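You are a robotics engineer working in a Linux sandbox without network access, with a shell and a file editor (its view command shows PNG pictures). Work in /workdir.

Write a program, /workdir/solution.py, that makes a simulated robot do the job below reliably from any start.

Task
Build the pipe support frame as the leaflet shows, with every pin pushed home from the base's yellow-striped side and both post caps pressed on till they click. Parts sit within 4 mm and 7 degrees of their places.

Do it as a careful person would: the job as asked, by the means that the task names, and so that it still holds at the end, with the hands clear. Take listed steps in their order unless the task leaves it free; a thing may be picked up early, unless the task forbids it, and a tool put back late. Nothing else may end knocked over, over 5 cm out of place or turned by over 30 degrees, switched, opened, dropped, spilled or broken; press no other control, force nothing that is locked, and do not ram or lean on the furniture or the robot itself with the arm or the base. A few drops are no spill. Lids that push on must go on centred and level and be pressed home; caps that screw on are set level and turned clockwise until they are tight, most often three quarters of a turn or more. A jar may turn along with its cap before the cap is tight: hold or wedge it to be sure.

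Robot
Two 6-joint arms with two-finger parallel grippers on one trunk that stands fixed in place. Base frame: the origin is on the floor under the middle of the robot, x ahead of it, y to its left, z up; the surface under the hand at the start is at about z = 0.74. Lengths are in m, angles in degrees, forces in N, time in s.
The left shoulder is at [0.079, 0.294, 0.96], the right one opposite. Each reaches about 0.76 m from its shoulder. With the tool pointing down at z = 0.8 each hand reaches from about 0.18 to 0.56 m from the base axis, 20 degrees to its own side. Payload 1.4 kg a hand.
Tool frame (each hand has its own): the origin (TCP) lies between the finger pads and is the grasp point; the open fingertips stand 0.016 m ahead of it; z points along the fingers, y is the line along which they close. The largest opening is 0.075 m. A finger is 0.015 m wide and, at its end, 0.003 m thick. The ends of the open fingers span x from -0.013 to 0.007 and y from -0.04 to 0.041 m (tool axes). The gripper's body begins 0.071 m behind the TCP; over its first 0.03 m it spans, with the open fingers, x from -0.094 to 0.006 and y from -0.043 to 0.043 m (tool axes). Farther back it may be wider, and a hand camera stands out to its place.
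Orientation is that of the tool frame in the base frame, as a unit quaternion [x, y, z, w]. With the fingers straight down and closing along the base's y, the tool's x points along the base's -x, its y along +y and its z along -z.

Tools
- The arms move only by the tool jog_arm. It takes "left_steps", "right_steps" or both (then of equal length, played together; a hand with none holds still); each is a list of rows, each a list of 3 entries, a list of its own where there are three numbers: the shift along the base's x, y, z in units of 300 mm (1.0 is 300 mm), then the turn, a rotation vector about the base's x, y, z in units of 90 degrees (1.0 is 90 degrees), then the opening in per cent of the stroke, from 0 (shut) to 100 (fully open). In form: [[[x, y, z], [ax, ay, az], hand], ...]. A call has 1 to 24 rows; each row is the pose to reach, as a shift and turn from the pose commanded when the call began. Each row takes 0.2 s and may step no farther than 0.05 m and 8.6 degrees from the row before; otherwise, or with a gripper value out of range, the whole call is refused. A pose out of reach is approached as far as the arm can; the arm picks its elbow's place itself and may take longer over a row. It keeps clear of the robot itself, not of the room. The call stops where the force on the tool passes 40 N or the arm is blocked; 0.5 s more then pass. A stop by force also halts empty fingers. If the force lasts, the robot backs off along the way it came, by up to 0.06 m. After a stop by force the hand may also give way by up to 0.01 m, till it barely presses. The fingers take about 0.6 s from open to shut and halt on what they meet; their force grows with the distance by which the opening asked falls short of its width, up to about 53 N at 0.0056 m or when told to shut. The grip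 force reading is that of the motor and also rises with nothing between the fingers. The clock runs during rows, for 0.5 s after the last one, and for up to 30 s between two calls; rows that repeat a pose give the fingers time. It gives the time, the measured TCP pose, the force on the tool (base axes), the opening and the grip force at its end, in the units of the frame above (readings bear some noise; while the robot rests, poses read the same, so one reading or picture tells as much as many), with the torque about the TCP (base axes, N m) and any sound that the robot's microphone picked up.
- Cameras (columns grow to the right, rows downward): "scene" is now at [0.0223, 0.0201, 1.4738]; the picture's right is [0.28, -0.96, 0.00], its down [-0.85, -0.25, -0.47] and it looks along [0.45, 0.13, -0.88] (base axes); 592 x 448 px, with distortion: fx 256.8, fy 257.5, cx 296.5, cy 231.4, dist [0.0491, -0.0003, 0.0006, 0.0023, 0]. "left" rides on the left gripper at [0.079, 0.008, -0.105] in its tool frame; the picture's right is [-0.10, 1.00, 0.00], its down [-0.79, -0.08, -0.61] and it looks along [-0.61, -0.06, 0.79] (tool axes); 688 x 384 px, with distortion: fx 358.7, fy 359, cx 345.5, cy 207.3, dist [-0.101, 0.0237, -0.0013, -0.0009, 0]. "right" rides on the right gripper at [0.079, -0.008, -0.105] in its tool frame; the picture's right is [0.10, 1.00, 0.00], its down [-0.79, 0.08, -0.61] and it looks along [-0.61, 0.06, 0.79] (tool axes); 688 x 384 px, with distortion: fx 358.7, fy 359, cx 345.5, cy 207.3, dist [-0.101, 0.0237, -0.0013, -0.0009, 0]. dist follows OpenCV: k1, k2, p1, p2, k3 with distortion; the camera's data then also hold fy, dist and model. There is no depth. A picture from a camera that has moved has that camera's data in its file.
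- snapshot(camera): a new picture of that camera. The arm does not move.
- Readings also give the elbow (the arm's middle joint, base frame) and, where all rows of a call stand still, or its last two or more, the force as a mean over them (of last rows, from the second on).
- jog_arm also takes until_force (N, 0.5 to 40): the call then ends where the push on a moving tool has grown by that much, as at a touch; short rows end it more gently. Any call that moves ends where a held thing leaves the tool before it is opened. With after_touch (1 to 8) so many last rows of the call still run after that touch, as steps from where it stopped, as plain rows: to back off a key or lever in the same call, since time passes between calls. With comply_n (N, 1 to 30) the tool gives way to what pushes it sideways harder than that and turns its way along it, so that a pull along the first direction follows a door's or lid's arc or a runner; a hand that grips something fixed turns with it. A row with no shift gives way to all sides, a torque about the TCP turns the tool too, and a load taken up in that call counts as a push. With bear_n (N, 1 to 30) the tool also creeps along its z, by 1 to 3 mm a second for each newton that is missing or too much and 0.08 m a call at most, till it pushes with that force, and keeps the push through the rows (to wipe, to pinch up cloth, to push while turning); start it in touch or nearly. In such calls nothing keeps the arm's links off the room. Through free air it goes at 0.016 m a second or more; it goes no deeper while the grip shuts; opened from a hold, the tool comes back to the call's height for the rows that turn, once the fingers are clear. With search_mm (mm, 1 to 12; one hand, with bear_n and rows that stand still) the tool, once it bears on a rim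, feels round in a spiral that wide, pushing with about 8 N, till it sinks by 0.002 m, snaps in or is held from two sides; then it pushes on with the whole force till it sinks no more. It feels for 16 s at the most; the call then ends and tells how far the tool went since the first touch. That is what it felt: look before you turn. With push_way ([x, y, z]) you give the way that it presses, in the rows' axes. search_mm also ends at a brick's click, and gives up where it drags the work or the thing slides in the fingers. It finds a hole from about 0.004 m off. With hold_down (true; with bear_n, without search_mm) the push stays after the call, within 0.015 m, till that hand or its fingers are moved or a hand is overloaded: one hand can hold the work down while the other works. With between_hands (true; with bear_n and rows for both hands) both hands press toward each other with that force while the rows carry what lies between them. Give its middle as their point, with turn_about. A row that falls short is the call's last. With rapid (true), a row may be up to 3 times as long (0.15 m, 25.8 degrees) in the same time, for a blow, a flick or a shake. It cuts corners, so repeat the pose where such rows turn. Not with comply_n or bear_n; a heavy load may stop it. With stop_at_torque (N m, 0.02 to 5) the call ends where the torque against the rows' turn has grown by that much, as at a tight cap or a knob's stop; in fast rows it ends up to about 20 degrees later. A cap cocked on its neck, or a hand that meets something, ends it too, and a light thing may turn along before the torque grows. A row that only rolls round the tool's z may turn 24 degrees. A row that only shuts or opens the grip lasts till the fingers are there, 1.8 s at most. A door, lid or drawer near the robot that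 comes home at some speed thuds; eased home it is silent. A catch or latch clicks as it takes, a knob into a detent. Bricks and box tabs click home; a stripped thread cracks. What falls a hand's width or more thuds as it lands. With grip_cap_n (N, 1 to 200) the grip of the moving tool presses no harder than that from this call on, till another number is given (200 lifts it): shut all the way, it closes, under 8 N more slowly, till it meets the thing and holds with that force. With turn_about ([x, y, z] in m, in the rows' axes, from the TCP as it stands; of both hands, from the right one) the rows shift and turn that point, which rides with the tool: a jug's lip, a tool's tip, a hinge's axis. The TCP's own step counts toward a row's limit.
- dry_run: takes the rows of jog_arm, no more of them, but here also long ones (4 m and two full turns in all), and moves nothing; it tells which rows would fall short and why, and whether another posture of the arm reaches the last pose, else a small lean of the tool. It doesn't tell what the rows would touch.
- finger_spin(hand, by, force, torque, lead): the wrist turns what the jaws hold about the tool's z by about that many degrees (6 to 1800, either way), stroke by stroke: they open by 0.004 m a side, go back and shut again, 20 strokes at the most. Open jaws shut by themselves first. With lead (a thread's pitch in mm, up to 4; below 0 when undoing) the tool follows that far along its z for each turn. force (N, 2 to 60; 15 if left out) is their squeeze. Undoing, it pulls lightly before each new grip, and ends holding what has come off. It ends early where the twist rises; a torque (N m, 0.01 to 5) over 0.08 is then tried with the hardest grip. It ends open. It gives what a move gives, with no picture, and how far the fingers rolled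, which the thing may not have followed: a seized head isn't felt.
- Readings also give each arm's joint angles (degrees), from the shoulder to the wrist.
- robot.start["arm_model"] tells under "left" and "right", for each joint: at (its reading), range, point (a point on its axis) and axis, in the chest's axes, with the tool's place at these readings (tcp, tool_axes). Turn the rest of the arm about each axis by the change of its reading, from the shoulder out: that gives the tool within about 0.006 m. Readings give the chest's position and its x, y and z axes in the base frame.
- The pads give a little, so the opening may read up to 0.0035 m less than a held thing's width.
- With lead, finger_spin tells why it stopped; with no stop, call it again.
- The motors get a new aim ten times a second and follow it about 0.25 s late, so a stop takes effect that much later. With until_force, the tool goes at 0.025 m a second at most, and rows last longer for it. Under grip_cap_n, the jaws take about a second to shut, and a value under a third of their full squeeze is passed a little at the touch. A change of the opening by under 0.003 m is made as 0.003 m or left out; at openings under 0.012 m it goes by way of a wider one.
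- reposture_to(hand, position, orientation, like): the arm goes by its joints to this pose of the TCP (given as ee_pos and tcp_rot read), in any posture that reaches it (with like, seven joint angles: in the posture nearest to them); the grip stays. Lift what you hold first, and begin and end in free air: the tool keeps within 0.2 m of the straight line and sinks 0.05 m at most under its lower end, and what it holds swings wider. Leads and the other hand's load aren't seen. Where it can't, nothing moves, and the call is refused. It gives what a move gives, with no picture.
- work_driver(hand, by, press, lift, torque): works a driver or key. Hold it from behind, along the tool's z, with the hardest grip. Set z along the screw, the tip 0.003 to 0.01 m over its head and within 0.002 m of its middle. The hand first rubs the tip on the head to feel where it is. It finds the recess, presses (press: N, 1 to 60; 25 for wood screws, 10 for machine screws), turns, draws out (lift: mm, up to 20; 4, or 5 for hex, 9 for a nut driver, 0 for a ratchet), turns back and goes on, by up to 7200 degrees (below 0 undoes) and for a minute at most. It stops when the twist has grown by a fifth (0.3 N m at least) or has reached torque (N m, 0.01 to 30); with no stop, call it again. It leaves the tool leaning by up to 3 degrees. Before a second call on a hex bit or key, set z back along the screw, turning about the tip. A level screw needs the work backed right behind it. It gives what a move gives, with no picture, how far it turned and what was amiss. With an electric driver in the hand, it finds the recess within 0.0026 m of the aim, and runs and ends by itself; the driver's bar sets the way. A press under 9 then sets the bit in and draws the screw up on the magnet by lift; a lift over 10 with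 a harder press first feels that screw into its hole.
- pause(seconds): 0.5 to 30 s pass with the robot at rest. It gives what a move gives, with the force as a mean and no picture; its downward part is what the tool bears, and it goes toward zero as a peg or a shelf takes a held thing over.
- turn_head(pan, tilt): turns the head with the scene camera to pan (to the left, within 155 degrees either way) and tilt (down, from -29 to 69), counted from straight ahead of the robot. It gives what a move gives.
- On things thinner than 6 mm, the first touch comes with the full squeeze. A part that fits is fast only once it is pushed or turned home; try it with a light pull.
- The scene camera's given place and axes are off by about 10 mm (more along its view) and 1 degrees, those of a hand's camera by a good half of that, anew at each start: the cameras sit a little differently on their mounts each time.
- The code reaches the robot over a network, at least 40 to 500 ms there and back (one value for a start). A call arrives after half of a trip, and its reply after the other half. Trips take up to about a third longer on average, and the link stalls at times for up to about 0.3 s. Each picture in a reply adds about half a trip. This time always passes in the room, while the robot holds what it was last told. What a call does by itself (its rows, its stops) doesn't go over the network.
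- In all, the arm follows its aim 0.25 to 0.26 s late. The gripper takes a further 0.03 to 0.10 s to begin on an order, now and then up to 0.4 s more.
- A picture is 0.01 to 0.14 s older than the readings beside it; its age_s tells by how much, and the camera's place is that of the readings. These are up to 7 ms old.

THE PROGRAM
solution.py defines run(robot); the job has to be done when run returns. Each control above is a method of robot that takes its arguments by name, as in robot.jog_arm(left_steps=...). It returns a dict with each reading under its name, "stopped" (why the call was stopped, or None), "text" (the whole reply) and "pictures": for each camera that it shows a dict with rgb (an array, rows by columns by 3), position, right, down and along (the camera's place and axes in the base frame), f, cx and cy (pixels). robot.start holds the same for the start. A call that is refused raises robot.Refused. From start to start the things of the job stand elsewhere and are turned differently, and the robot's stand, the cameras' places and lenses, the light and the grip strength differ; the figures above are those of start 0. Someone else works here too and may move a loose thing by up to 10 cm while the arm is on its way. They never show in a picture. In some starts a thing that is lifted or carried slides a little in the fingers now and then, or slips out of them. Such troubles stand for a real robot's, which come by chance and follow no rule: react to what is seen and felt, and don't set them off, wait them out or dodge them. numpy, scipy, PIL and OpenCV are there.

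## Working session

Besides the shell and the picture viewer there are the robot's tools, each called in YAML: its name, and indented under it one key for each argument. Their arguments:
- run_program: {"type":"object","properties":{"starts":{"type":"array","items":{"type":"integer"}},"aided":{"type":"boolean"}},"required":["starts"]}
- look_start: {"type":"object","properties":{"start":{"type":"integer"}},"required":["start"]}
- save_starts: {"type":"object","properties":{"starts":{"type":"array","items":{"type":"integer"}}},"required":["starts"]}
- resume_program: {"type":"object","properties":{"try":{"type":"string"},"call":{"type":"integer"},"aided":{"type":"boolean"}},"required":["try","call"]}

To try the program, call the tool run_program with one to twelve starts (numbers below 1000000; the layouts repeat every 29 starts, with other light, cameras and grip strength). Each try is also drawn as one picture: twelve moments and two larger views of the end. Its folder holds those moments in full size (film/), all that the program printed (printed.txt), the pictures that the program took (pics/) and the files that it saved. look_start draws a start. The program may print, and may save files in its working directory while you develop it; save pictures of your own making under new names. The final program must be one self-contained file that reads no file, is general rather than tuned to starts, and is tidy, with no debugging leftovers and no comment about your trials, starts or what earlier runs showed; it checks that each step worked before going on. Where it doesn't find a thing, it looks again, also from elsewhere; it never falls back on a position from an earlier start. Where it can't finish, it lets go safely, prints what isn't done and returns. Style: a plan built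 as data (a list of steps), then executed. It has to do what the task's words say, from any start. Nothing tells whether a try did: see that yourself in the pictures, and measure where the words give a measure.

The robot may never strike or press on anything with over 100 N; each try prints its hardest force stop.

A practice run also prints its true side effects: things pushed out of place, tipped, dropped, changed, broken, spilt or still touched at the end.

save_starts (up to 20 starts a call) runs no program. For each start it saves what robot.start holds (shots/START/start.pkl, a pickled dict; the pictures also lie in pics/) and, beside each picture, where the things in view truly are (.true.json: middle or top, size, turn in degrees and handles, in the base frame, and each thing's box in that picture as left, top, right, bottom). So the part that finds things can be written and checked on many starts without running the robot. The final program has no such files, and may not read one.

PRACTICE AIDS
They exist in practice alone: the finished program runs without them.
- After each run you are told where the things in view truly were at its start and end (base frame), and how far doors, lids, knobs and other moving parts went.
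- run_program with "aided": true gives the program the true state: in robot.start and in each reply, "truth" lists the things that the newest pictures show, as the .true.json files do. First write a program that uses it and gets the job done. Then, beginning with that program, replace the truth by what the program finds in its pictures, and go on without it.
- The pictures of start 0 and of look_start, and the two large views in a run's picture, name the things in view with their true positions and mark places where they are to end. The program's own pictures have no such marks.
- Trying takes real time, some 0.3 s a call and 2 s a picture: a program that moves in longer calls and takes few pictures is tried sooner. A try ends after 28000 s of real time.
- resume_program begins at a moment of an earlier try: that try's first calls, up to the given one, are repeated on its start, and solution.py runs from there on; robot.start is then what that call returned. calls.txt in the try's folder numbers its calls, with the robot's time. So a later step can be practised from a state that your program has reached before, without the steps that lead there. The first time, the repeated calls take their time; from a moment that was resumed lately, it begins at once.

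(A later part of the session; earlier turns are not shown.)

```bash
cd /workdir; cat src/75_base.py src/85_plan.py tools/aided.py tools/tail.py tools/build.sh
```

```text
# ---------------------------------------------------------------- sliding the base into a good place

SOCKET_HOLDS = [(side, shift(side * POST_X * MM, 0, 0.046) @ tool_turn(turn, lean) @ pose(-PAD), ((lean - 10) / 40) ** 2)
                for side in (-1, 1) for turn in (0, 90, 180, 270) for lean in (-10, 10, 30, 45)]
SOCKET_OPENING = 2 * SOCKET_HALF + 20
FOOTPRINT = np.array([((-140, 140), (-55, 55), (0, 200))]) * MM
WORK_AREA = np.array([((-170, 170), (-120, 100), (0, 200))]) * MM


def flat_pose(x, y, yaw):
    return shift(x, y, TABLE) @ spin(EZ, yaw)


def flat_line(*corners):
    """Poses on the table through some corners (x, y, yaw), close together."""
    legs = [np.linspace(a, b, 2 + int(np.linalg.norm((b - a) / [0.012, 0.012, 6])))[1:]
            for a, b in zip(np.array(corners), np.array(corners[1:]))]
    return np.array([flat_pose(*point) for point in np.vstack([corners[:1], *legs])])


def beads_of(arm, joints):
    """Balls that cover an arm and its hand at each posture: their middles and their radii."""
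    frames = arm.frames(joints)
    hand = [(6, np.array([(x, y, z) for x in (-70, -15) for y in (-22, 22) for z in (-65,)] + [(-15, 0, -15)]) * MM, 0.036)]
    parts = [(joint, points[::2], radius) for joint, points, radius in arm.limbs] + hand
    middles = [points @ np.swapaxes(frames[:, joint, :3, :3], 1, 2) + frames[:, joint, None, :3, 3] for joint, points, _ in parts]
    return np.hstack(middles), np.hstack([[radius] * len(points) for _, points, radius in parts])


@dataclass
class Haul:
    """A stretch of the base's way, with each arm's hold in the base's axes."""
    path: np.ndarray
    holds: dict


class Mover:
    """Slides the heavy base over the table, one hand on each socket."""

    def __init__(self, bench, base):
        self.bench, self.base = bench, base

    def hauls(self, path):
        """Splits a way into the fewest stretches that the hands can do without a new grip, or gives None."""
        obstacles = self.bench.obstacles(but=[self.base, *(thing for thing in self.bench.things if thing.loose)])
        tools = path @ np.array([hold for _, hold, _ in SOCKET_HOLDS])[:, None]
        sweeps = np.stack([tools, shift(z=0.035) @ tools], axis=2).reshape(-1, 2, 4, 4)
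        left, right = self.bench.arms
        costs = [arm.rate(sweeps, obstacles, SOCKET_OPENING, 0.012, 0.03).reshape(tools.shape[:2]) for arm in (left, right)]
        balls = [[beads_of(arm, arm.solve(run)) if np.isfinite(cost).any() else None for run, cost in zip(tools, rated)]
                 for arm, rated in zip((left, right), costs)]
        pairs = {}
        for (i, a), (j, b) in itertools.product(enumerate(SOCKET_HOLDS), repeat=2):
            cost = costs[0][i] + costs[1][j] + a[2] + b[2]
            live = np.isfinite(cost)
            if a[0] != b[0] and live.any():
                (here, near), (there, far) = balls[0][i], balls[1][j]
                apart = (np.linalg.norm(here[live, :, None] - there[live, None], axis=3) - near[:, None] - far).min(axis=(1, 2))
                cost[live] += np.where(apart > 0.025, np.clip(2 - apart / 0.03, 0, None), np.inf)
                pairs[i, j] = cost
        best = {0: (0, [])}
        for start in range(len(path) - 1):
            for (i, j), cost in pairs.items() if start in best else ():
                worst = np.maximum.accumulate(cost[start:])
                for end in start + 1 + np.flatnonzero(np.isfinite(worst[1:])):
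                    total = best[start][0] + 5 + worst[end - start]
                    if total < best.get(end, (np.inf,))[0]:
                        haul = Haul(path[start:end + 1], {left: SOCKET_HOLDS[i][1], right: SOCKET_HOLDS[j][1]})
                        best[end] = total, best[start][1] + [haul]
        return best.get(len(path) - 1, (np.inf, None))

    def plan(self, goal):
        """The hauls that bring the base to goal (x, y, yaw), turning it on a free patch where need be."""
        place = self.bench.place(self.base)
        start = np.array([*place[:2, 3], heading(place)])
        least = min(0.012, self.bench.gap_to_fixtures(self.base, place) - 2 * MM)
        turn, ways = wrap(goal[2] - start[2]), []
        for yaw in start[2] + np.array([turn, turn - 360 * np.sign(turn)][:1 + (abs(turn) > 120)]):
            end = (*goal[:2], yaw)
            ways.append(flat_line(start, end))
            for x, y in itertools.product((0.34, 0.37, 0.4, 0.43), goal[1] + np.array([-0.06, -0.03, 0, 0.03, 0.06])):
                ways.append(flat_line(start, (x, y, start[2]), (x, y, yaw), end))
        ways = [(len(path) / 8 + 2 * len(self.bench.loose_in([(step, FOOTPRINT) for step in path])), path) for path in ways
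                if self.bench.gap_to_fixtures(self.base, path) > least]
        plans = []
        for cost, path in sorted(ways, key=lambda way: way[0]):
            more, hauls = self.hauls(path)
            if hauls:
                plans.append((cost + more, hauls))
            if len(plans) == 3:
                break
        if not plans:
            raise Setback("the hands can't bring the base into place")
        return min(plans, key=lambda plan: plan[0])[1]

    def swept(self, hauls):
        """The boxes that the base and the hands pass through."""
        bodies = [(step, FOOTPRINT) for haul in hauls for step in haul.path]
        for haul in hauls:
            for arm, hold in haul.holds.items():
                for joints in arm.solve(haul.path[::2] @ hold):
                    bodies += arm.bodies(joints)
        return bodies

    def felt(self, haul):
        """The base's pose on the table, (x, y, yaw), as the hands that hold it tell."""
        own = np.array([apply(hold, PAD) for hold in haul.holds.values()])
        pads = np.array([apply(arm.tool, PAD) for arm in haul.holds])
        yaw = (np.arctan2(*(pads[1] - pads[0])[1::-1]) - np.arctan2(*(own[1] - own[0])[1::-1])) / DEG
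        return np.array([*pads.mean(axis=0)[:2], yaw])

    def lead(self, haul, path):
        self.bench.jog({arm: arm.solve(path @ hold) for arm, hold in haul.holds.items()}, touching=True)

    def haul(self, haul):
        """Grips both sockets, slides the base along a stretch, and lets go."""
        bench, base = self.bench, self.base
        for arm, hold in haul.holds.items():
            arm.opening = STROKE
            arm.travel(shift(z=0.035) @ bench.place(base) @ hold)
            self.find_again(arm)
        for arm, hold in haul.holds.items():
            arm.opening = SOCKET_OPENING
            arm.retreat = shift(z=0.035) @ bench.place(base) @ hold
            arm.glide(arm.retreat)
            arm.settle(bench.place(base) @ hold, 1.5)
        for arm in haul.holds:
            arm.set_grip(0, touching=True)
            if abs(arm.width - 2 * SOCKET_HALF) > 5:
                raise Setback("the fingers miss the base's socket")
        path = haul.path.copy()
        fade = np.linspace(1, 0, len(path))[:, None] * step_between(path[0], bench.place(base))
        path = np.array([nudge(step, off) for step, off in zip(path, fade)])
        try:
            self.lead(haul, np.array([step for a, b in zip(path, path[1:]) for step in line_between(a, b, 7, 3.1)]))
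            aim = path[-1]
            for _ in range(4):
                miss = step_between(flat_pose(*self.felt(haul)), path[-1]) * [1, 1, 0, 0, 0, 1]
                if np.linalg.norm(miss[:3]) < 3 * MM and abs(miss[5]) < 1.5 * DEG:
                    break
                aim, before = nudge(aim, 0.8 * miss), aim
                self.lead(haul, line_between(before, aim, 4, 2))
        finally:
            place = flat_pose(*self.felt(haul))
            bench.put(base, None, place, spread((4, 4, 0.2), (0.05, 0.05, 2)))
            self.lead(haul, np.array([place] * 3))
            for arm in haul.holds:
                arm.set_grip(SOCKET_OPENING)
                arm.glide(shift(z=0.035) @ arm.tool)
                arm.retreat = None
        for arm in haul.holds:
            arm.set_grip(STROKE)
            bench.look(arm, base, NUDGED / 9)

    def find_again(self, arm):
        before = self.bench.place(self.base)
        if not self.bench.look(arm, self.base, NUDGED / 4) or gap(before, self.bench.place(self.base))[0] > 0.02:
            raise Setback("the base isn't where it was")


# ---------------------------------------------------------------- the plan

@dataclass
class Step:
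    name: str
    action: object
    tries: int = 5


def make_plan(builder, surveyor):
    return [Step("find the parts", surveyor.first_look),
            Step("calibrate the arms", builder.calibrate),
            Step("set the base up with its striped side to the robot", builder.set_up_base, 8),
            *(Step(f"fit the {slot.name}", partial(builder.mount, slot)) for slot in builder.slots),
            *(Step(f"check the {slot.name}", partial(builder.mount, slot)) for slot in builder.slots
              if slot.kind in ("pin", "cradle")),
            Step("clear the hands", builder.let_go)]


def attempt(step, recover, setbacks):
    """Carries a step out, starting afresh after each setback; gives whether it is done."""
    for count in range(step.tries):
        try:
            if count:
                recover()
            step.action()
            return True
        except setbacks as why:
            print(f"{step.name}: {why}")
    return False


def run(robot):
    bench = Bench(robot)
    builder, surveyor = Builder(bench, leaflet_slots()), Surveyor(bench)
    plan, setbacks = make_plan(builder, surveyor), (Setback, robot.Refused)

    def recover():
        builder.let_go()
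        surveyor.look_round()

    for index, step in enumerate(plan):
        if not attempt(step, recover, setbacks):
            attempt(Step("let go", builder.let_go, 3), lambda: None, setbacks)
            print("Not done: " + "; ".join(step.name for step in plan[index:]))
            return
    print("The frame is built.")
def aided_put(bench,T,rng):
    for th in [t for t in bench.things if t.loose]: bench.lose(th)
    placed=[(t.kind,apply(bench.place(t),EZ*MID[t.kind])) for t in bench.things if t.kind in MID]
    for t in T:
        k=KIND.get(t['name'])
        if k=='base' and bench.of_kind('base'):
            b=bench.of_kind('base')[0]
            if gap(bench.place(b),true_pose(t))[0]>.015: bench.put(b,None,true_pose(t),spread((5,5,0.3),(0.1,0.1,3)))
        elif k and not any(k==a and np.linalg.norm(p-t['centre'])<.02 for a,p in placed):
            n=0 if k=='pin' else 1; P=true_pose(t); P=pose(P[:3,3])@pose(n*np.r_[rng.normal(size=2)*0.003,0],EZ*n*rng.normal()*2*DEG)@pose(-P[:3,3])@P
            bench.put(Thing(k),None,P,in_axes(P,spread((5,5,0.3),(0.1,0.1,3))))
        if t['name']=='leaflet' and not bench.of_kind('leaflet'):
            bench.put(Thing('leaflet'),None,pose((*t['centre'][:2],TABLE),EZ*(t['yaw']+90)*DEG)@shift(-0.0965)@spin(EY,LEAFLET_LEAN),spread(5,1))
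    if not bench.of_kind('rack'):
        P=np.array([bench.place(p)[:3,3] for p in bench.of_kind('pin')]); c0=np.median(P[P[:,1]<0],axis=0)*[1,1,0]+[0,.3,TABLE]
        for s in(1,-1):
            c=c0+[0,.3*s,0]
            bench.put(Thing('rack'),None,pose(c),spread((5,5,0.3),(0.1,0.1,1)))
            bench.put(Thing('holder'),None,pose(c+[0.13,-s*0.066,0]),spread((8,8,0.3),(0.1,0.1,1)))
        bench.keep_out=[(np.eye(4),np.array([((0,1),(c0[1]+.53,1),(.74,.8))]))]
        bench.bare=lambda p:(p[...,0]>c0[0]-.21)&(p[...,1]>c0[1]-.44)&(p[...,1]<c0[1]+.5)
def look_round(self):
    self.bench.robot.turn_head(pan=0,tilt=58); self.bench.snap(); aided_put(self.bench,CALLS[-1][2]['truth'],np.random.default_rng(1))
def first_look(self):
    bench=self.bench
    for arm in bench.arms: arm.glide(shift(z=max(0,0.99-arm.tool[2,3]))@arm.tool); arm.swing(arm.solve(parking(arm)))
    for pan,tilt in((22,62),(-22,62),(0,45)): bench.robot.turn_head(pan=pan,tilt=tilt); bench.snap()
    look_round(self)
    for arm in bench.arms: bench.lenses[arm.name]=Picture(bench.robot.start['pictures'][arm.name],arm)
Surveyor.first_look=first_look; Surveyor.look_round=look_round


# ---- development only
import pickle, time, traceback, zlib
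np.set_printoptions(precision=2, suppress=True, linewidth=200)
KIND={'frame base':'base','frame post':'post','frame crossbar':'bar','frame pin':'pin','pipe cradle':'cradle','post cap':'cap'}
CALLS=[]; NOTES=[]; FITS=[]; BENCH=[]; EYES={}
def note(*a): NOTES.append(f'[{len(CALLS)}] '+' '.join(str(x) for x in a))
class Logged:
    def __init__(s,robot): s.robot=robot; s.start=robot.start; s.Refused=robot.Refused
    def __getattr__(s,name):
        def call(**kw):
            r=getattr(s.robot,name)(**kw); CALLS.append((name,kw,r))
            extra=[l for l in r['text'].split('\n') if any(w in l for w in ('sound','click','heard','stop','reach','thud','left the'))and not l.startswith('stops so far')]
            if extra: note('!!',extra)
            if name=='snapshot' and 'truth' in r and BENCH: compare(r['truth'])
            return r
        return call
def true_pose(t):
    k=KIND[t['name']]; h={'pin':0,'base':.0285,'post':.095,'bar':.015,'cradle':.015,'cap':.0115}[k]
    P=pose(t['centre'])@spin(EZ,t['yaw'])
    if k=='pin': return P@spin(EZ,90)@spin(EY,t['tilt']-90)
    return P@spin(EX,t['tilt'])@shift(z=-h)
MID={'pin':0,'base':.0285,'post':.095,'bar':.015,'cradle':.015,'cap':.0115}
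LAST={}
def compare(T):
    b=BENCH[0]
    for arm in b.arms:
        if arm.load:
            P=b.place(arm.load)@shift(z=MID[arm.load.kind]); c=[t for t in T if KIND.get(t['name'])==arm.load.kind]
            if c:
                t=min(c,key=lambda t:np.linalg.norm(t['centre']-P[:3,3]))
                ax=P[:3,0 if arm.load.kind=='pin' else 2]
                note('     truth-belief',arm.load.kind,((t['centre']-P[:3,3])/MM).round(0),'tilt',t['tilt'],round(np.degrees(np.arccos(ax[2])),1),'yaw',t['yaw'],round(heading(P)-90*(arm.load.kind=='pin'),1))
def mmdeg(s): return np.r_[s[:3]/MM,s[3:]/DEG].round(1)
_match=Bench.match
def match(self,picture,thing,slack=0):
    eye=self.eye(picture); prior=(eye.inverse()@self.guess(thing)).mean
    f=_match(self,picture,thing,slack); EYES[picture.call]=eye.mean
    if f.points>=12:
        FITS.append(dict(call=picture.call,kind=thing.kind,prior=prior,place=f.place,support=f.support,points=f.points,surprise=f.surprise,wide=np.ndim(slack)>0,held=isinstance(thing.parent,Arm),eye=picture.arm and picture.arm.name,blockers=[(p,[x.corners for x in so],m) for p,so,m in picture.blockers]))
        if not np.ndim(slack): note('   fit',picture.call+1,picture.arm and picture.arm.name,thing.kind,'held' if isinstance(thing.parent,Arm) else '',f'n{f.points} sup {f.support:.2f} sur {f.surprise:.1f}',mmdeg(step_between(prior,f.place)))
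    return f
Bench.match=match
_snap=Bench.snap
def snap(self,arm=None):
    p=_snap(self,arm); p.call=len(CALLS)-1; return p
Bench.snap=snap
_follow=Bench.follow
def follow(self,pictures,thing,slack):
    a=self.belief.means[thing]; m=_follow(self,pictures,thing,slack)
    if m: note('  MOVED',thing.kind,mmdeg(step_between(a,self.belief.means[thing])))
    return m
Bench.follow=follow
def traced(cls,name,show=lambda *a:'',after=None):
    old=getattr(cls,name)
    def new(self,*a,**k):
        if show: note(name,show(self,*a))
        r=old(self,*a,**k)
        if after: note(' ',name,'->',after(self,r,*a))
        return r
    setattr(cls,name,new)
xyz=lambda g:g[:3,3].round(3).tolist()
traced(Arm,'travel',lambda s,g:f'{s.name} {xyz(g)}')
traced(Arm,'probe',None,lambda s,r,g,w,*a:f'short {r/MM:.1f} side {(np.cross((g-s.tool)[:3,3],w)/MM).round(1)}')
traced(Arm,'lean',None,lambda s,r,t,p,f:f'{np.linalg.norm(f):.0f} N read {r[s.name+"_wrist_force"]} off {mmdeg(step_between(t,s.tool))}')
traced(Handler,'take',lambda s,g:f'{g.arm.name} {g.part.kind} cost {g.cost:.1f} hold {g.hold} {(GRIPS[g.part.kind].holds[g.hold]@pose(PAD))[:3,3]*1000} lean {np.degrees(np.arccos(-GRIPS[g.part.kind].holds[g.hold][2,2])):.0f} twin {g.twin} cant {g.cant} way {g.way}')
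traced(Handler,'set_down',lambda s,a,p:f'{a.load.kind} {xyz(p)}')
traced(Builder,'mount',lambda s,sl:'======== '+sl.name)
traced(Builder,'inspect',None,lambda s,r,sl:f'{sl.name} {np.round(r,1)}')
traced(Builder,'doubts_at_mouth',None,lambda s,r,*a:np.round(np.array(r)/MM,2))
traced(Builder,'ease',None,lambda s,r,p:f'{xyz(p)} {heading(p):.0f} {r:.1f}')
traced(Mover,'haul',lambda s,h:f'======== {xyz(h.path[0])} {heading(h.path[0]):.0f} to {xyz(h.path[-1])} {heading(h.path[-1]):.0f}',lambda s,r,h:f'{xyz(s.bench.place(s.base))} {heading(s.bench.place(s.base)):.1f}')
traced(Mover,'felt',None,lambda s,r,h:r.round(3).tolist())
_print=print
def print(*a): note('PRINT',*a); _print(f'[{len(CALLS)}]',*a)
_init=Bench.__init__
def init(self,robot): _init(self,robot); BENCH.append(self)
Bench.__init__=init
def dump():
    for n,k,r in CALLS:
        for p in r.get('pictures',{}).values():
            if n!='snapshot': p.pop('rgb',None)
    pickle.dump(dict(calls=CALLS,fits=FITS,eyes=EYES),open('log.pkl','wb')); open('notes.txt','w').write('\n'.join(NOTES)+'\n')
_run=run
def run(robot):
    t0=time.process_time()
    try: _run(Logged(robot))
    except Exception: note(traceback.format_exc()); _print(traceback.format_exc()[-600:])
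    finally: _print('cpu',round(time.process_time()-t0),'calls',len(CALLS)); dump()
#!/bin/bash
cat /workdir/src/[0-9]*.py "$@" > /workdir/solution.py
```

```bash
cd /workdir; cat src/78_build.py
```

```text
# ---------------------------------------------------------------- building the frame

@dataclass
class Fitting:
    """How a kind of part goes into its place. Lengths are in mm."""
    noses: list         # the points that go in first
    sure: float         # the doubt about them that will do for a try
    pitch: float        # between the spots that are tried when they miss
    enough: float       # how far short of home the part may be let go
    seated: np.ndarray  # how it may lie in its place
    forces: tuple       # the presses (N) that are tried in turn to bring it home


FITTINGS = {
    "post": Fitting([(0, 0, 0)], 1.3, 4, 7, spread((0.7, 0.7, 2), (0.8, 0.8, 1.5)), (4, 8)),
    "pin": Fitting([(PIN_TIP, 0, 0)], 0.8, 3, 12, spread((3, 0.7, 0.7), (0.1, 1.5, 1.5)), (4, 8, 12)),
    "bar": Fitting([(-POST_X, 0, 0), (POST_X, 0, 0)], 0.5, 1.5, 7, spread((1, 1, 2), (2, 0.7, 0.5)), (4, 8)),
    "cradle": Fitting([(0, 0, 0)], 0.8, 3, 6, spread((1.5, 1, 2), (2, 1, 2)), (4, 8)),
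    "cap": Fitting([(0, 0, 0)], 0.6, 1.8, 5.5, spread((1, 1, 2), (2, 2, 2)), (26, 32, 36)),
}
SHOVED = spread((1.5, 1.5, 0.01), (0.01, 0.01, 0.7))
ROCKED = spread((0.2, 0.2, 0.01), (0.3, 0.3, 0.3))
SITES = [(x, y, skew) for x in (0.445, 0.46, 0.43) for y, skew in ((0.03, 8), (0, 8), (0.045, 0), (-0.03, 8), (0.02, 18))]
EASY = 20
AROUND = [radius * np.array([np.cos(a * DEG), np.sin(a * DEG)])
          for radius, first in ((1, 0), (1.75, 30)) for a in first + np.array([0, 180, 60, 240, 120, 300])]


class Builder(Handler):
    def __init__(self, bench, slots):
        super().__init__(bench)
        self.slots = slots

    @property
    def base(self):
        return self.bench.of_kind("base")[0]

    def goal(self, slot):
        """Where the slot truly is, going by the parts that lead to it."""
        place = slot.place
        leaders = [self.belief.means[leader.part] for leader in slot.led_by]
        if len(leaders) == 1:
            place = leaders[0] @ inverse(slot.led_by[0].place) @ place
        elif leaders:
            left, right = (apply(leader, POST_LENGTH * MM * EZ) for leader in leaders)
            turn = np.arctan2(*(right - left)[1::-1])
            place = pose((*(left + right)[:2] / 2, place[2, 3]), EZ * turn)
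        return self.bench.place(self.base) @ place

    def way(self, slot):
        return self.bench.place(self.base)[:3, :3] @ slot.way

    def leaders(self, slot):
        return [leader.part for leader in slot.led_by] or [self.base]

    # ------------------------------------------------------------ getting ready

    def ease(self, place):
        """What the hardest places would cost the hands with the base standing at place; inf if one is out of reach."""
        loose = [thing for thing in self.bench.things if thing.loose]
        standing, total = [(place, self.base.shape.bulk)], 0
        if self.bench.gap_to_fixtures(self.base, place) < 0.01:
            return np.inf
        for slot in self.slots:
            goal, grips = place @ slot.place, GRIPS[slot.kind]
            if slot.kind != "cap" and np.isfinite(total):
                obstacles = self.bench.obstacles(but=[self.base, *loose], more=standing)
                total += min((put_costs(arm, grips, goal @ grips.twins, place[:3, :3] @ slot.way, slot.travel, obstacles,
                                        grips.costs < 1.8) + grips.costs[:, None]).min() for arm in self.bench.arms)
            standing.append((goal, SHAPES[slot.kind].bulk))
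        return total

    def choose_site(self):
        """The pose (x, y, yaw) in which the frame is best built: the base's own, if that will do."""
        place = self.bench.place(self.base)
        here = np.array([*place[:2, 3], heading(place)])
        if abs(wrap(here[2] + 90)) < 30 and self.ease(place) < EASY:
            return here
        middle = np.mean([self.bench.place(rack)[1, 3] for rack in self.bench.of_kind("rack")])
        side, rated = np.sign(middle), []
        for x, y, skew in SITES:
            site = np.array([x, middle + side * y, -90 - side * skew])
            rated.append((self.ease(flat_pose(*site)), site))
            if rated[-1][0] < EASY:
                break
        cost, site = min(rated, key=lambda pair: pair[0])
        if np.isinf(cost):
            raise Setback("there is no room to build")
        return site

    def clear(self, bodies):
        """Moves the loose parts out of some boxes, and keeps them out from then on."""
        self.reserved = bodies
        while in_the_way := self.bench.loose_in(bodies):
            in_the_way.sort(key=lambda part: part.kind != "post")
            if not any(self.move(part, RESTS[part.kind][:2], lambda place: True) for part in in_the_way):
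                raise Setback(f"a {in_the_way[0].kind} can't be moved out of the way")

    def set_up_base(self):
        """Brings the base's striped side round to the robot, with free room about it."""
        site = self.choose_site()
        mover, area = Mover(self.bench, self.base), [(flat_pose(*site), WORK_AREA)]
        hauls = mover.plan(site) if gap(self.bench.place(self.base), flat_pose(*site)) > (MM, 0) else []
        self.clear(area + mover.swept(hauls))
        for haul in hauls:
            mover.haul(haul)
        distance, angle = gap(self.bench.place(self.base), flat_pose(*site))
        if distance > 0.012 or angle > 5:
            raise Setback("the base hasn't reached its place")
        self.reserved = area

    # ------------------------------------------------------------ bringing a part

    def costs_at(self, slot, but=()):
        """What each arm's holds cost if they are to bring a part into the slot."""
        grips = GRIPS[slot.kind]
        return {arm: put_costs(arm, grips, self.goal(slot) @ grips.twins, self.way(slot), slot.travel,
                               self.bench.obstacles(arm, but, arms=False), grips.every).min(axis=1) for arm in self.bench.arms}

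    def fetch(self, slot):
        """Takes up a part for the slot, after laying it anew if no grasp suits; gives the arm that holds it."""
        goal, rests = self.goal(slot)[:3, 3], RESTS[slot.kind]
        for _ in range(5):
            parts = [part for part in self.bench.of_kind(slot.kind) if part.loose]
            if not parts:
                raise Setback(f"no {slot.kind} is to be seen")
            later = self.costs_at(slot, parts)
            if not any(np.isfinite(costs).any() for costs in later.values()):
                self.make_room(goal, [])
                continue
            grasps = [grasp for grasp in (self.choose(part, later) for part in parts) if grasp]
            if grasps:
                grasp = min(grasps, key=lambda g: g.cost + 3 * np.linalg.norm(self.bench.place(g.part)[:3, 3] - goal))
                self.take(grasp)
                return grasp.arm
            if not any(self.move(part, rests[:1], lambda place: self.choose(part, later, place)) for part in parts):
                if not any(self.move(part, rests, lambda place: gap(place, self.bench.place(part))[1] > 80) for part in parts):
                    self.make_room(self.bench.place(parts[0])[:3, 3], parts[:1])
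        raise Setback(f"no {slot.kind} can be taken")

    def make_room(self, point, but):
        """Moves the loose part that lies nearest to a point well away from it."""
        def distance(place):
            return np.linalg.norm(place[:2, 3] - point[:2])

        near = sorted((part for part in self.bench.things if part.loose and part not in but and part.kind != "pin"),
                      key=lambda part: distance(self.bench.place(part)))
        if not any(self.move(part, RESTS[part.kind][:2], lambda place: distance(place) > 0.25) for part in near[:3]):
            raise Setback("the hands have no room")

    def tool_for(self, arm, slot, twin, short):
        """The tool's pose with its load short of home by so many m."""
        return pose(-self.way(slot) * short) @ self.goal(slot) @ twin @ inverse(self.belief.means[arm.load])

    def best_twin(self, arm, slot):
        twins, hold = GRIPS[slot.kind].twins, inverse(self.belief.means[arm.load])
        sweeps = put_sweeps(self.goal(slot) @ twins, self.way(slot), slot.travel, hold[None])[0]
        cost = arm.rate(sweeps, self.bench.obstacles(arm, arms=False), arm.width + 8, least=0)
        if np.isinf(cost.min()):
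            raise Setback(f"the {slot.kind} sits badly in the fingers")
        return twins[(cost + 0.3 * np.abs(sweeps[:, 0, 2, 1])).argmin()]

    # ------------------------------------------------------------ putting it in

    def misfits(self, arm, slot):
        """For each nose of the load, the guess of how it stands to the nearest part that it is to meet."""
        found = []
        for nose in FITTINGS[slot.kind].noses:
            here = self.bench.guess(arm.load) @ pose(np.array(nose) * MM)
            leader = min(self.leaders(slot), key=lambda part: gap(self.bench.place(part), here.mean)[0])
            there = self.bench.guess(leader)
            found.append((there @ (inverse(there.mean) @ here.mean)).inverse() @ here)
        return found

    def doubts_at_mouth(self, arm, slot):
        across = np.eye(6)
        along = self.bench.place(arm.load)[:3, :3].T @ self.way(slot)
        across[:3, :3] -= 0.7 * np.outer(along, along)
        return [size_of(across @ self.belief.doubt(guess) @ across.T) for guess in self.misfits(arm, slot)]

    def watch(self, eyes, arm, slot):
        """A look at the load and at what it is to meet; gives whether the load sits as it did."""
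        pictures = [self.bench.snap(eye) for eye in eyes]
        for picture in pictures:
            for thing in dict.fromkeys([self.base, *self.leaders(slot)]):
                self.bench.measure(picture, thing)
        return self.check_load(arm, pictures)

    def line_up(self, arm, slot, twin, wary):
        """Holds the load just before the slot's mouth, with the other hand's camera helping where need be."""
        helper, fitting = self.bench.other(arm), FITTINGS[slot.kind]
        wary |= not self.watch([arm], arm, slot)
        arm.settle(self.tool_for(arm, slot, twin, slot.travel + 9 * MM), 1.5)
        wary |= not self.watch([arm], arm, slot)
        for _ in range(2):
            doubts = self.doubts_at_mouth(arm, slot)
            if max(doubts) < fitting.sure * MM and not wary:
                break
            point = apply(self.bench.place(arm.load), np.array(fitting.noses[np.argmax(doubts)]) * MM)
            later = arm.bodies(arm.solve(self.tool_for(arm, slot, twin, 0)))
            view = self.bench.best_view(helper, point, [arm.load, *self.leaders(slot)], self.misfits(arm, slot), later)
            if view is None:
                break
            helper.opening = STROKE
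            helper.travel(view)
            wary = not self.watch([helper, arm], arm, slot)

    def feed(self, arm, slot):
        """Slides the load in, and tries a little aside or aslant where it is held up; gives how far short it stays."""
        fitting, way = FITTINGS[slot.kind], self.way(slot)
        twin = self.best_twin(arm, slot)
        arm.travel(self.tool_for(arm, slot, twin, slot.travel + HOVER))
        across = np.linalg.svd(way[None])[2][1:]
        mouth = slot.travel - np.arange(-0.5, 10, 2.5) * MM
        marks = np.r_[mouth[mouth > 0], beads(max(mouth[-1], 0), 0, 0.007)[1:], -np.arange(2, 8, 2) * MM]
        asides, slants, aside, slant = iter(AROUND), itertools.cycle(AROUND), np.zeros(2), np.zeros(2)
        for attempt in range(len(AROUND) + 2):
            self.line_up(arm, slot, twin, attempt > 0)
            noses = apply(self.belief.means[arm.load], np.array(fitting.noses) * MM)
            pivot = pose(apply(self.tool_for(arm, slot, twin, slot.travel), noses.mean(axis=0)))
            change = pivot @ pose(aside @ across * fitting.pitch * MM, slant @ across * 2.5 * DEG) @ inverse(pivot)
            goal, along = change @ self.tool_for(arm, slot, twin, 0), change[:3, :3] @ way
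            arm.run_up(goal, along, slot.travel + 2.5 * MM)
            arm.retreat = pose(-along * (slot.travel + HOVER)) @ goal
            short = arm.probe(goal, along, marks, noses)
            if short < fitting.enough * MM:
                return short
            arm.back_out()
            self.loosen_load(arm, GRIPPED)
            for leader in slot.led_by:
                self.belief.loosen(leader.part, ROCKED)
            if attempt and short > slot.travel - 0.014:
                aside = next(asides)
            elif attempt:
                slant = next(slants)
        raise Setback(f"the {slot.kind} doesn't go in")

    def mount(self, slot):
        """Fills a slot and makes sure that the part is home."""
        if not slot.part:
            arm = self.fetch(slot)
            short = self.feed(arm, slot)
            self.park(self.bench.other(arm))
            arm.set_grip(arm.width + 9)
            slot.part, arm.retreat = arm.load, None
            place = inverse(self.bench.place(self.base)) @ self.goal(slot)
            self.bench.put(slot.part, self.base, pose(-slot.way * max(short, 0)) @ place, FITTINGS[slot.kind].seated)
            self.belief.loosen(self.base, SHOVED)
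            arm.withdraw()
        self.secure(slot)

    # ------------------------------------------------------------ making sure

    def inspect(self, slot):
        """Looks at the part in a slot; gives how far it is short of home, aside (both in mm), and turned (degrees)."""
        part, seated = slot.part, FITTINGS[slot.kind].seated
        point = self.bench.place(part)[:3, 3] + (0.12 * EZ if slot.kind == "post" else 0)
        near, far = sorted(self.bench.arms, key=lambda arm: np.linalg.norm(arm.tool[:3, 3] - point))
        for arm in (near, near, far, near):
            self.park(self.bench.other(arm))
            view = self.bench.best_view(arm, point, [part, self.base, *self.leaders(slot)], [self.belief[part]])
            if view is not None:
                arm.opening = STROKE
                arm.travel(view)
                if self.bench.look(arm, part, 6 * seated, dict.fromkeys([self.base, *self.leaders(slot)])):
                    off = step_between(self.goal(slot), self.bench.place(part))
                    way = slot.place[:3, :3].T @ slot.way
                    return -off[:3] @ way / MM, np.linalg.norm(np.cross(off[:3], way)) / MM, np.linalg.norm(off[3:]) / DEG
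        raise Setback(f"the {slot.name} isn't to be seen")

    def press(self, slot, force):
        """Pushes a part towards home with the fingertips, no harder than force."""
        part, pushes, way = slot.part, PUSHES[slot.kind], self.way(slot)
        place = self.bench.place(part)
        short = max((self.goal(slot) - place)[:3, 3] @ way, 0)
        homes = pose(way * short) @ place @ pushes.twins
        options = []
        for arm in self.bench.arms:
            costs = put_costs(arm, pushes, homes, way, short + 5 * MM, self.bench.obstacles(arm, [part], arms=False), pushes.every)
            costs += pushes.costs[:, None] + np.linalg.norm(arm.tool[:3, 3] - place[:3, 3])
            options.append((costs.min(), arm, *np.unravel_index(costs.argmin(), costs.shape)))
        cost, arm, hold, twin = min(options, key=lambda option: option[0])
        if np.isinf(cost):
            raise Setback(f"no finger reaches the {slot.name}")
        goal = homes[twin] @ pushes.holds[hold]
        self.park(self.bench.other(arm))
        arm.set_grip(pushes.widths[hold])
        arm.travel(pose(-way * (short + 5 * MM + HOVER)) @ goal)
        arm.retreat = arm.tool
        arm.run_up(goal, way, short + 5 * MM)
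        short = arm.probe(goal, way, np.arange(short + 2 * MM, -0.012, -2.5 * MM), [FINGERTIP])
        touch = pose(-way * short) @ goal
        for push in np.arange(force, 0, -4)[::-1]:
            if "click" in arm.lean(touch, apply(touch, FINGERTIP), push * way)["text"]:
                slot.clicked = True
                break
        arm.swing(arm.solve(touch), touching=True, rows=3)
        arm.back_out()
        self.bench.put(part, self.base, inverse(self.bench.place(self.base)) @ pose(-way * max(short, 0)) @ self.goal(slot),
                       FITTINGS[slot.kind].seated)
        self.belief.loosen(self.base, SHOVED)

    def secure(self, slot):
        """Inspects a part and presses it till it is home; one that sits wrong is left to be taken up again."""
        for force in (*FITTINGS[slot.kind].forces, None):
            short, aside, turned = self.inspect(slot)
            if slot.kind in ("cradle", "cap") and not slot.clicked and (aside > 2.8 or turned > 6 or short > 7):
                self.bench.put(slot.part, None, self.bench.place(slot.part), spread(1, 1))
                slot.part = None
                raise Setback(f"the {slot.name} sits askew")
            if short < (1.5 if force else 3) and turned < 6 and (slot.clicked or slot.kind != "cap"):
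                return
            if force:
                self.press(slot, force)
        raise Setback(f"the {slot.name} isn't home")

    def calibrate(self):
        """Lets each hand's camera look at the bench from unlike postures, which shows the flaws of its arm."""
        for arm in self.bench.arms:
            self.park(self.bench.other(arm))
            rack = max(self.bench.of_kind("rack"), key=lambda thing: arm.side * self.bench.place(thing)[1, 3])
            visited = []
            for target in (self.base, self.base, rack, self.base, rack, self.base):
                tools = self.bench.viewpoints(arm, self.bench.place(target)[:3, 3], (0.3, 0.38))
                joints = arm.solve(tools)
                if visited:
                    novelty = np.linalg.norm(joints[:, None] - visited, axis=2).min(axis=1)
                else:
                    novelty = -np.linalg.norm(joints - arm.joints, axis=1)
                arm.travel(tools[novelty.argmax()])
                visited.append(arm.joints)
                picture = self.bench.snap(arm)
                if len(visited) < 3:
                    self.bench.measure_hand(picture)
                if self.bench.measure(picture, target):
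                    for thing in self.bench.things:
                        if thing is not target and thing.kind != "leaflet":
                            self.bench.measure(picture, thing)
        self.bench.caution = 1

    def let_go(self):
        """Frees both hands, puts down what they hold, and parks them."""
        for arm in self.bench.arms:
            if arm.load and arm.width < 8:
                self.bench.lose(arm.load)
            if not arm.load and arm.opening < arm.width:
                arm.set_grip(arm.width + 12)
            if arm.retreat is not None:
                arm.back_out()
        for arm in sorted(self.bench.arms, key=lambda arm: bool(arm.load)):
            if arm.load:
                self.unload(arm)
            if gap(arm.tool, parking(arm))[0] > 0.03:
                arm.withdraw()
                self.park(arm)
```

run_program:
  starts: [29]
  aided: true

```text
start 29: the program ran to its end; ended at 100 s after 54 calls; force stops 0; side effects: none; picture: runs/011_start29/film.png
truly, at the start (base frame, m): frame base middle [0.395, 0.111, 0.768], turned -85.0 degrees; frame post middle [0.61, 0.325, 0.835], turned -10.0 degrees; frame pin middle [0.338, 0.432, 0.763], turned -90.0 degrees; frame pin middle [0.338, 0.38, 0.763], turned -90.0 degrees; frame pin middle [0.338, 0.328, 0.763], turned -90.0 degrees; frame crossbar middle [0.22, 0.391, 0.755], turned -92.0 degrees; pipe cradle middle [0.5, 0.008, 0.755], turned -98.0 degrees; frame post middle [0.277, 0.049, 0.835], turned -22.0 degrees; frame pin middle [0.338, -0.168, 0.763], turned -90.0 degrees; frame pin middle [0.338, -0.22, 0.763], turned -90.0 degrees; frame pin middle [0.338, -0.272, 0.763], turned -90.0 degrees; frame crossbar middle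 [0.192, -0.169, 0.755], turned -87.0 degrees; pipe cradle middle [0.494, -0.285, 0.755], turned 135.0 degrees; post cap middle [0.512, 0.415, 0.751], turned 144.0 degrees; post cap middle [0.291, -0.072, 0.751], turned 92.0 degrees; leaflet middle [0.689, 0.051, 0.873], turned -99.0 degrees
truly, at the end (base frame, m): frame base middle [0.395, 0.111, 0.768], turned -85.0 degrees; frame post middle [0.61, 0.325, 0.835], turned -10.0 degrees; frame pin middle [0.338, 0.432, 0.763], turned -90.0 degrees; frame pin middle [0.338, 0.38, 0.763], turned -90.0 degrees; frame pin middle [0.338, 0.328, 0.763], turned -90.0 degrees; frame crossbar middle [0.22, 0.391, 0.755], turned -92.0 degrees; pipe cradle middle [0.5, 0.008, 0.755], turned -98.0 degrees; frame post middle [0.277, 0.049, 0.835], turned -22.0 degrees; frame pin middle [0.338, -0.168, 0.763], turned -90.0 degrees; frame pin middle [0.338, -0.22, 0.763], turned -90.0 degrees; frame pin middle [0.338, -0.272, 0.763], turned -90.0 degrees; frame crossbar middle [0.192, -0.169, 0.755], turned -87.0 degrees; pipe cradle middle [0.494, -0.285, 0.755], turned 135.0 degrees; post cap middle [0.512, 0.415, 0.751], turned 144.0 degrees; post cap middle [0.291, -0.072, 0.751], turned 92.0 degrees; lock bolt middle [0.262, 0.644, 0.772], turned -90.0 degrees
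[54] The frame is built.
cpu 6 calls 54
```

```bash
cd /workdir; cat runs/011_start29/notes.txt | head -120; ls runs/011_start29 runs/011_start29/pics | head -60
```

```text
[12] travel left [0.305, 0.222, 0.948]
[14]    fit 14 left base  n455 sup 0.75 sur 2.4 [16.4  7.  10.8  2.8 -1.9 -3. ]
[14]    fit 14 left post  n135 sup 0.76 sur 2.4 [ 7.5  4.8 -0.1  0.1 -0.1  0.1]
[14]    fit 14 left cradle  n215 sup 0.79 sur 0.8 [-2.3  3.7 -0.1  0.1  0.1  0.4]
[14]    fit 14 left post  n337 sup 0.71 sur 2.6 [ 1.  -7.5 -0.   0.  -0.2 -0.9]
[14]    fit 14 left bar  n343 sup 0.75 sur 5.5 [ 0.4 -7.9 -0.8  0.1  0.3 -0.6]
[14]    fit 14 left holder  n186 sup 0.68 sur 1.2 [ 0.2  4.5 -0.4  0.   0.   0.7]
[14]    fit 14 left holder  n84 sup 0.65 sur 0.3 [-2.3 -1.7  0.2  0.   0.  -0.3]
[14] travel left [0.351, 0.034, 0.975]
[16]    fit 16 left base  n318 sup 0.78 sur 3.7 [ 3.  -0.5 -0.1  0.  -0.1  0.3]
[16]    fit 16 left pin  n20 sup 0.96 sur 0.7 [-2.7  3.5  0.1  0.   0.  -0.6]
[16]    fit 16 left pin  n36 sup 0.93 sur 0.7 [-2.1  3.2  0.   0.   0.  -1.3]
[16]    fit 16 left bar  n137 sup 0.79 sur 0.8 [ 0.3 -3.3 -0.6  0.  -0.  -0.4]
[16]    fit 16 left cradle  n203 sup 0.77 sur 2.5 [ 0.5 -0.5 -0.3  0.1  0.2  0.4]
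[16]    fit 16 left post  n205 sup 0.76 sur 13.6 [-1.6  0.7  2.4 -0.2  0.  -0.4]
[16]    fit 16 left rack  n52 sup 0.52 sur 0.5 [ 1.1  2.2  0.1  0.  -0.  -0.6]
[16]    fit 16 left holder  n192 sup 0.57 sur 1.7 [-0.3  0.1 -0.7 -0.1 -0.   0. ]
[16] travel left [0.189, 0.506, 0.899]
[18]    fit 18 left rack  n144 sup 0.53 sur 5.7 [-8.8 -1.4 -2.9  0.6  0.7  0.3]
[18]    fit 18 left base  n285 sup 0.82 sur 3.0 [-0.7 -0.6 -2.  -0.3  0.3 -0.1]
[18]    fit 18 left post  n225 sup 0.77 sur 1.7 [-0.2 -1.2 -0.3 -0.   0.   0.1]
[18]    fit 18 left pin  n206 sup 0.71 sur 1.4 [-2.2  2.1  0.5  0.  -0.1 -0.5]
[18]    fit 18 left pin  n212 sup 0.75 sur 2.7 [-0.6 -1.3  0.7  0.  -0.1  0.2]
[18]    fit 18 left pin  n214 sup 0.74 sur 2.2 [-0.2 -1.   0.6  0.  -0.1  0.9]
[18]    fit 18 left bar  n234 sup 0.62 sur 11.6 [ 0.  -0.2 -2.1  0.2  0.   0.6]
[18]    fit 18 left post  n276 sup 0.71 sur 5.8 [-0.7 -0.7  1.  -0.2  0.1 -0.1]
[18]    fit 18 left pin  n84 sup 0.61 sur 4.7 [-0.7 -1.6  0.1 -0.  -0.   6.5]
[18]    fit 18 left pin  n117 sup 0.61 sur 2.5 [ 0.4 -1.7  0.2 -0.   0.   4.5]
[18]    fit 18 left pin  n139 sup 0.71 sur 2.4 [-0.3 -3.4  0.3 -0.  -0.   3.9]
[18]    fit 18 left cap  n73 sup 0.83 sur 2.1 [ 4.  -5.5 -0.1  0.  -0.   1.7]
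[18]    fit 18 left cap  n93 sup 0.78 sur 0.5 [ 1.4  0.3 -0.1  0.   0.   1.9]
[18]    fit 18 left holder  n203 sup 0.50 sur 1.0 [ 0.2 -0.2 -0.2  0.1  0.1 -0.1]
[18]    fit 18 left rack  n54 sup 0.69 sur 1.8 [-5.8 -0.  -0.4  0.   0.   0.3]
[18] travel left [0.467, 0.162, 0.974]
[21]    fit 21 left base  n453 sup 0.72 sur 3.3 [-2.2  1.   0.1  0.1  0.3  0.1]
[21]    fit 21 left pin  n171 sup 0.65 sur 5.7 [-0.3 -1.5 -1.  -0.1  0.   0. ]
[21]    fit 21 left pin  n218 sup 0.67 sur 1.5 [-0.1 -0.2 -0.3 -0.  -0.1  0.4]
[21]    fit 21 left bar  n240 sup 0.82 sur 9.2 [-1.6 -0.5  0.2  0.   0.1  0.1]
[21]    fit 21 left cradle  n178 sup 0.87 sur 0.7 [-0.3 -0.2 -0.2 -0.  -0.  -0.1]
[21]    fit 21 left post  n243 sup 0.68 sur 5.4 [-0.3  0.3 -0.8 -0.1  0.1 -0. ]
[21]    fit 21 left bar  n32 sup 0.67 sur 1.8 [ 1.1  0.1  0.2 -0.  -0.  -0. ]
[21]    fit 21 left cradle  n212 sup 0.76 sur 1.6 [ 0.6 -6.3 -0.2  0.  -0.  -0.2]
[21]    fit 21 left cap  n159 sup 0.88 sur 5.3 [ 1.3 -1.  -0.7 -0.  -0.  -0.5]
[21]    fit 21 left rack  n73 sup 0.75 sur 3.0 [-0.5  0.   0.5  0.1  0.1  0.2]
[21]    fit 21 left rack  n27 sup 0.16 sur 1.2 [ 0.7 -2.9 -0.1 -0.  -0.  -0.1]
[21]    fit 21 left holder  n100 sup 0.62 sur 21.5 [ 3.7 -0.3 -0.8  0.   0.   0.4]
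[21] travel left [0.264, 0.279, 0.855]
[24]    fit 24 left rack  n137 sup 0.64 sur 8.7 [-1.3  2.7  2.7  0.  -0.3  0.2]
[24]    fit 24 left base  n171 sup 0.79 sur 4.4 [-0.7  1.3 -0.4 -0.1 -0.1  0.2]
[24]    fit 24 left post  n312 sup 0.67 sur 3.6 [ 0.1  0.3  0.8  0.3 -0.  -0.1]
[24]    fit 24 left pin  n222 sup 0.66 sur 6.9 [-0.1  0.1  0.6  0.  -0.3  0.5]
[24]    fit 24 left pin  n224 sup 0.63 sur 1.3 [-0.5  0.3 -0.1 -0.   0.  -0. ]
[24]    fit 24 left pin  n219 sup 0.62 sur 1.9 [-0.3  0.  -0.   0.  -0.1  0.3]
[24]    fit 24 left bar  n242 sup 0.74 sur 5.7 [ 0.  -0.3  0.9 -0.1  0.2  0.1]
[24]    fit 24 left holder  n204 sup 0.65 sur 2.0 [ 0.5 -0.1 -0.3  0.   0.1 -0. ]
[24] travel left [0.398, 0.122, 0.91]
[26]    fit 26 left base  n203 sup 0.44 sur 36.5 [-0.1 -0.8  1.5 -0.3  0.   1. ]
[26] travel left [0.16, 0.5, 1.0]
[28] travel right [0.361, -0.078, 0.906]
[31]    fit 31 right base  n327 sup 0.84 sur 6.1 [ 14.4  -8.5 -13.1  -6.7  -0.1  -4.6]
[31]    fit 31 right pin  n159 sup 0.72 sur 19.1 [ 2.9 -1.  -3.4 -0.4 -0.3 -0.2]
[31]    fit 31 right pin  n174 sup 0.65 sur 1.2 [ 0.5  0.   0.1  0.  -0.2  0.1]
[31]    fit 31 right pin  n189 sup 0.71 sur 3.6 [ 0.5 -0.1  0.7 -0.   0.  -0. ]
[31]    fit 31 right cradle  n195 sup 0.88 sur 0.5 [-0.1  0.3  0.1 -0.  -0.  -0. ]
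[31]    fit 31 right post  n258 sup 0.81 sur 8.7 [-0.   1.8 -0.5  0.1  0.2  0.1]
[31]    fit 31 right cap  n121 sup 0.93 sur 2.1 [-0.1  0.2 -0.8  0.  -0.   0.3]
[31]    fit 31 right rack  n111 sup 0.67 sur 0.6 [-0.1  0.   0.2  0.   0.  -0. ]
[31]    fit 31 right holder  n211 sup 0.68 sur 1.8 [ 0.1  0.2  0.4 -0.  -0.  -0. ]
[31] travel right [0.425, 0.025, 0.884]
[33]    fit 33 right base  n336 sup 0.84 sur 8.8 [ 1.7 -2.3 -0.1  0.2 -0.5 -0.4]
[33]    fit 33 right post  n234 sup 0.83 sur 10.5 [-2.3  0.2 -0.9 -0.   0.  -0.2]
[33]    fit 33 right pin  n182 sup 0.68 sur 0.9 [ 0.4  0.  -0.1 -0.   0.1 -0.1]
[33]    fit 33 right pin  n210 sup 0.65 sur 1.1 [ 0.2  0.  -0.4 -0.   0.  -0.1]
[33]    fit 33 right bar  n146 sup 0.76 sur 0.1 [-0.1  0.  -0.1  0.   0.   0. ]
[33]    fit 33 right cradle  n13 sup 0.99 sur 0.0 [-0.  -0.1 -0.   0.   0.  -0. ]
[33]    fit 33 right post  n263 sup 0.83 sur 9.0 [ 0.2 -0.4  1.7 -0.2  0.1 -0.1]
[33]    fit 33 right cap  n15 sup 0.98 sur 0.6 [-0.2  0.3  0.2  0.   0.   0. ]
[33]    fit 33 right rack  n90 sup 0.59 sur 2.0 [-0.  -0.1 -0.4 -0.1  0.1  0. ]
[33]    fit 33 right holder  n47 sup 0.59 sur 0.8 [-0.2  0.1  0.1 -0.1  0.  -0. ]
[33] travel right [0.301, -0.135, 0.884]
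[36]    fit 36 right rack  n117 sup 0.39 sur 3.6 [-0.1 -6.4  0.5 -0.2  0.  -0.5]
[36] travel right [0.208, 0.15, 0.902]
[40]    fit 40 right base  n389 sup 0.86 sur 7.7 [ 4.4 -0.2  0.4 -0.1  0.1 -0.2]
[40]    fit 40 right post  n99 sup 0.84 sur 1.7 [ 0.8 -0.3  0.7  0.1 -0.1 -0. ]
[40]    fit 40 right pin  n141 sup 0.70 sur 2.0 [-0.2  0.  -0.7 -0.1  0.  -0.1]
[40]    fit 40 right pin  n204 sup 0.73 sur 1.4 [-0.1 -0.1 -0.4 -0.  -0.   0.1]
[40]    fit 40 right cradle  n180 sup 0.79 sur 1.7 [-0.2 -0.1 -0.7 -0.1  0.1 -0. ]
[40]    fit 40 right post  n168 sup 0.78 sur 4.4 [ 0.8 -0.  -0.5  0.1 -0.2  0. ]
[40]    fit 40 right pin  n221 sup 0.73 sur 24.7 [ 0.7  1.   1.5 -0.1 -0.1 -7.2]
[40]    fit 40 right pin  n150 sup 0.78 sur 7.2 [ 0.1 -0.3  0.7 -0.  -0.1 -4.5]
[40]    fit 40 right pin  n48 sup 0.90 sur 0.6 [ 0.2 -0.2  0.2 -0.  -0.  -1. ]
[40]    fit 40 right cradle  n170 sup 0.78 sur 4.8 [ 0.2  0.1 -1.2  0.  -0.1 -0.4]
[40]    fit 40 right cap  n163 sup 0.83 sur 1.3 [-0.  -0.   0.1 -0.  -0.  -0.9]
[40]    fit 40 right cap  n161 sup 0.77 sur 0.8 [-0.3  0.2  0.1 -0.   0.  -0.1]
[40]    fit 40 right rack  n98 sup 0.67 sur 0.9 [-0.1  0.1  0.2 -0.  -0.1  0.1]
[40]    fit 40 right holder  n207 sup 0.69 sur 1.3 [ 0.4 -0.2 -0.  -0.   0.   0. ]
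[40]    fit 40 right rack  n114 sup 0.40 sur 7.2 [ 0.7 -4.   0.6 -0.2 -0.  -0.7]
[40]    fit 40 right holder  n149 sup 0.52 sur 6.0 [ 0.9  1.   0.   0.1  0.  -0.1]
[40] travel right [0.21, -0.231, 0.856]
[45]    fit 45 right rack  n63 sup 0.53 sur 5.1 [ 1.8 -3.8  1.7 -0.4 -0.2  0.1]
[45]    fit 45 right base  n253 sup 0.86 sur 15.6 [ 2.9  3.  -0.1 -0.  -0.2 -0.1]
[45]    fit 45 right post  n417 sup 0.82 sur 4.4 [-0.1  0.7 -0.7 -0.1 -0.2  0.1]
[45]    fit 45 right cradle  n70 sup 0.69 sur 1.4 [-0.2  0.1  0.5  0.  -0.  -0.1]
[45]    fit 45 right pin  n75 sup 0.84 sur 9.2 [ 1.1 -0.1  1.1 -0.   0.1  0.4]
[45]    fit 45 right pin  n60 sup 0.86 sur 0.5 [ 0.2  0.1  0.1 -0.  -0.   0.2]
[45]    fit 45 right pin  n59 sup 0.89 sur 2.9 [ 0.1  0.8  0.4 -0.  -0.  -1.9]
[45]    fit 45 right cradle  n203 sup 0.77 sur 2.3 [-0.5  0.5  0.6 -0.   0.1  0.2]
[45]    fit 45 right holder  n12 sup 0.71 sur 0.2 [-0.2  0.1  0.  -0.   0.   0. ]
[45]    fit 45 right holder  n190 sup 0.64 sur 7.3 [ 0.6  0.8  0.9 -0.1 -0.   0.2]
[45] travel right [0.223, 0.031, 0.902]
[49]    fit 49 right base  n392 sup 0.90 sur 3.4 [-0.2 -2.1 -0.6 -0.2  0.   0.1]
[49]    fit 49 right post  n254 sup 0.76 sur 0.9 [-0.2  0.4 -0.4 -0.  -0.   0.1]
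[49]    fit 49 right pin  n222 sup 0.70 sur 1.0 [ 0.1 -0.1  0.2  0.  -0.1  0.1]
[49]    fit 49 right pin  n226 sup 0.72 sur 2.7 [ 0.   0.   0.3  0.  -0.2  0.2]
[49]    fit 49 right pin  n223 sup 0.71 sur 1.3 [ 0.   0.   0.2  0.  -0.1  0.1]
[49]    fit 49 right bar  n101 sup 0.95 sur 1.1 [-0.2  0.1 -0.   0.  -0.1 -0.1]
[49]    fit 49 right cradle  n100 sup 0.72 sur 2.9 [-0.3 -0.2 -0.7 -0.   0.   0. ]
[49]    fit 49 right post  n421 sup 0.69 sur 3.2 [-0.1  0.3 -0.3  0.2 -0.1  0. ]
[49]    fit 49 right pin  n23 sup 0.71 sur 0.3 [ 0.1  0.1  0.1 -0.  -0.  -0.1]
[49]    fit 49 right cap  n23 sup 0.93 sur 0.0 [-0.1 -0.   0.   0.  -0.  -0. ]
runs/011_start29:
calls.txt
film
film.png
log.pkl
notes.txt
pics
printed.txt
solution.py

runs/011_start29/pics:
000_left.json
000_left.png
000_right.json
000_right.png
000_scene.json
000_scene.png
008_scene.json
008_scene.png
010_scene.json
010_scene.png
012_scene.json
012_scene.png
014_scene.json
014_scene.png
016_left.json
016_left.png
019_left.json
019_left.png
022_left.json
022_left.png
026_left.json
026_left.png
030_left.json
030_left.png
033_left.json
033_left.png
040_right.json
040_right.png
042_right.json
042_right.png
046_right.json
046_right.png
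051_right.json
051_right.png
057_right.json
057_right.png
062_right.json
062_right.png
068_scene.json
068_scene.png
```

```bash
cd /workdir; tools/build.sh tools/tail.py tools/aided.py
```

```text
(no output)
```

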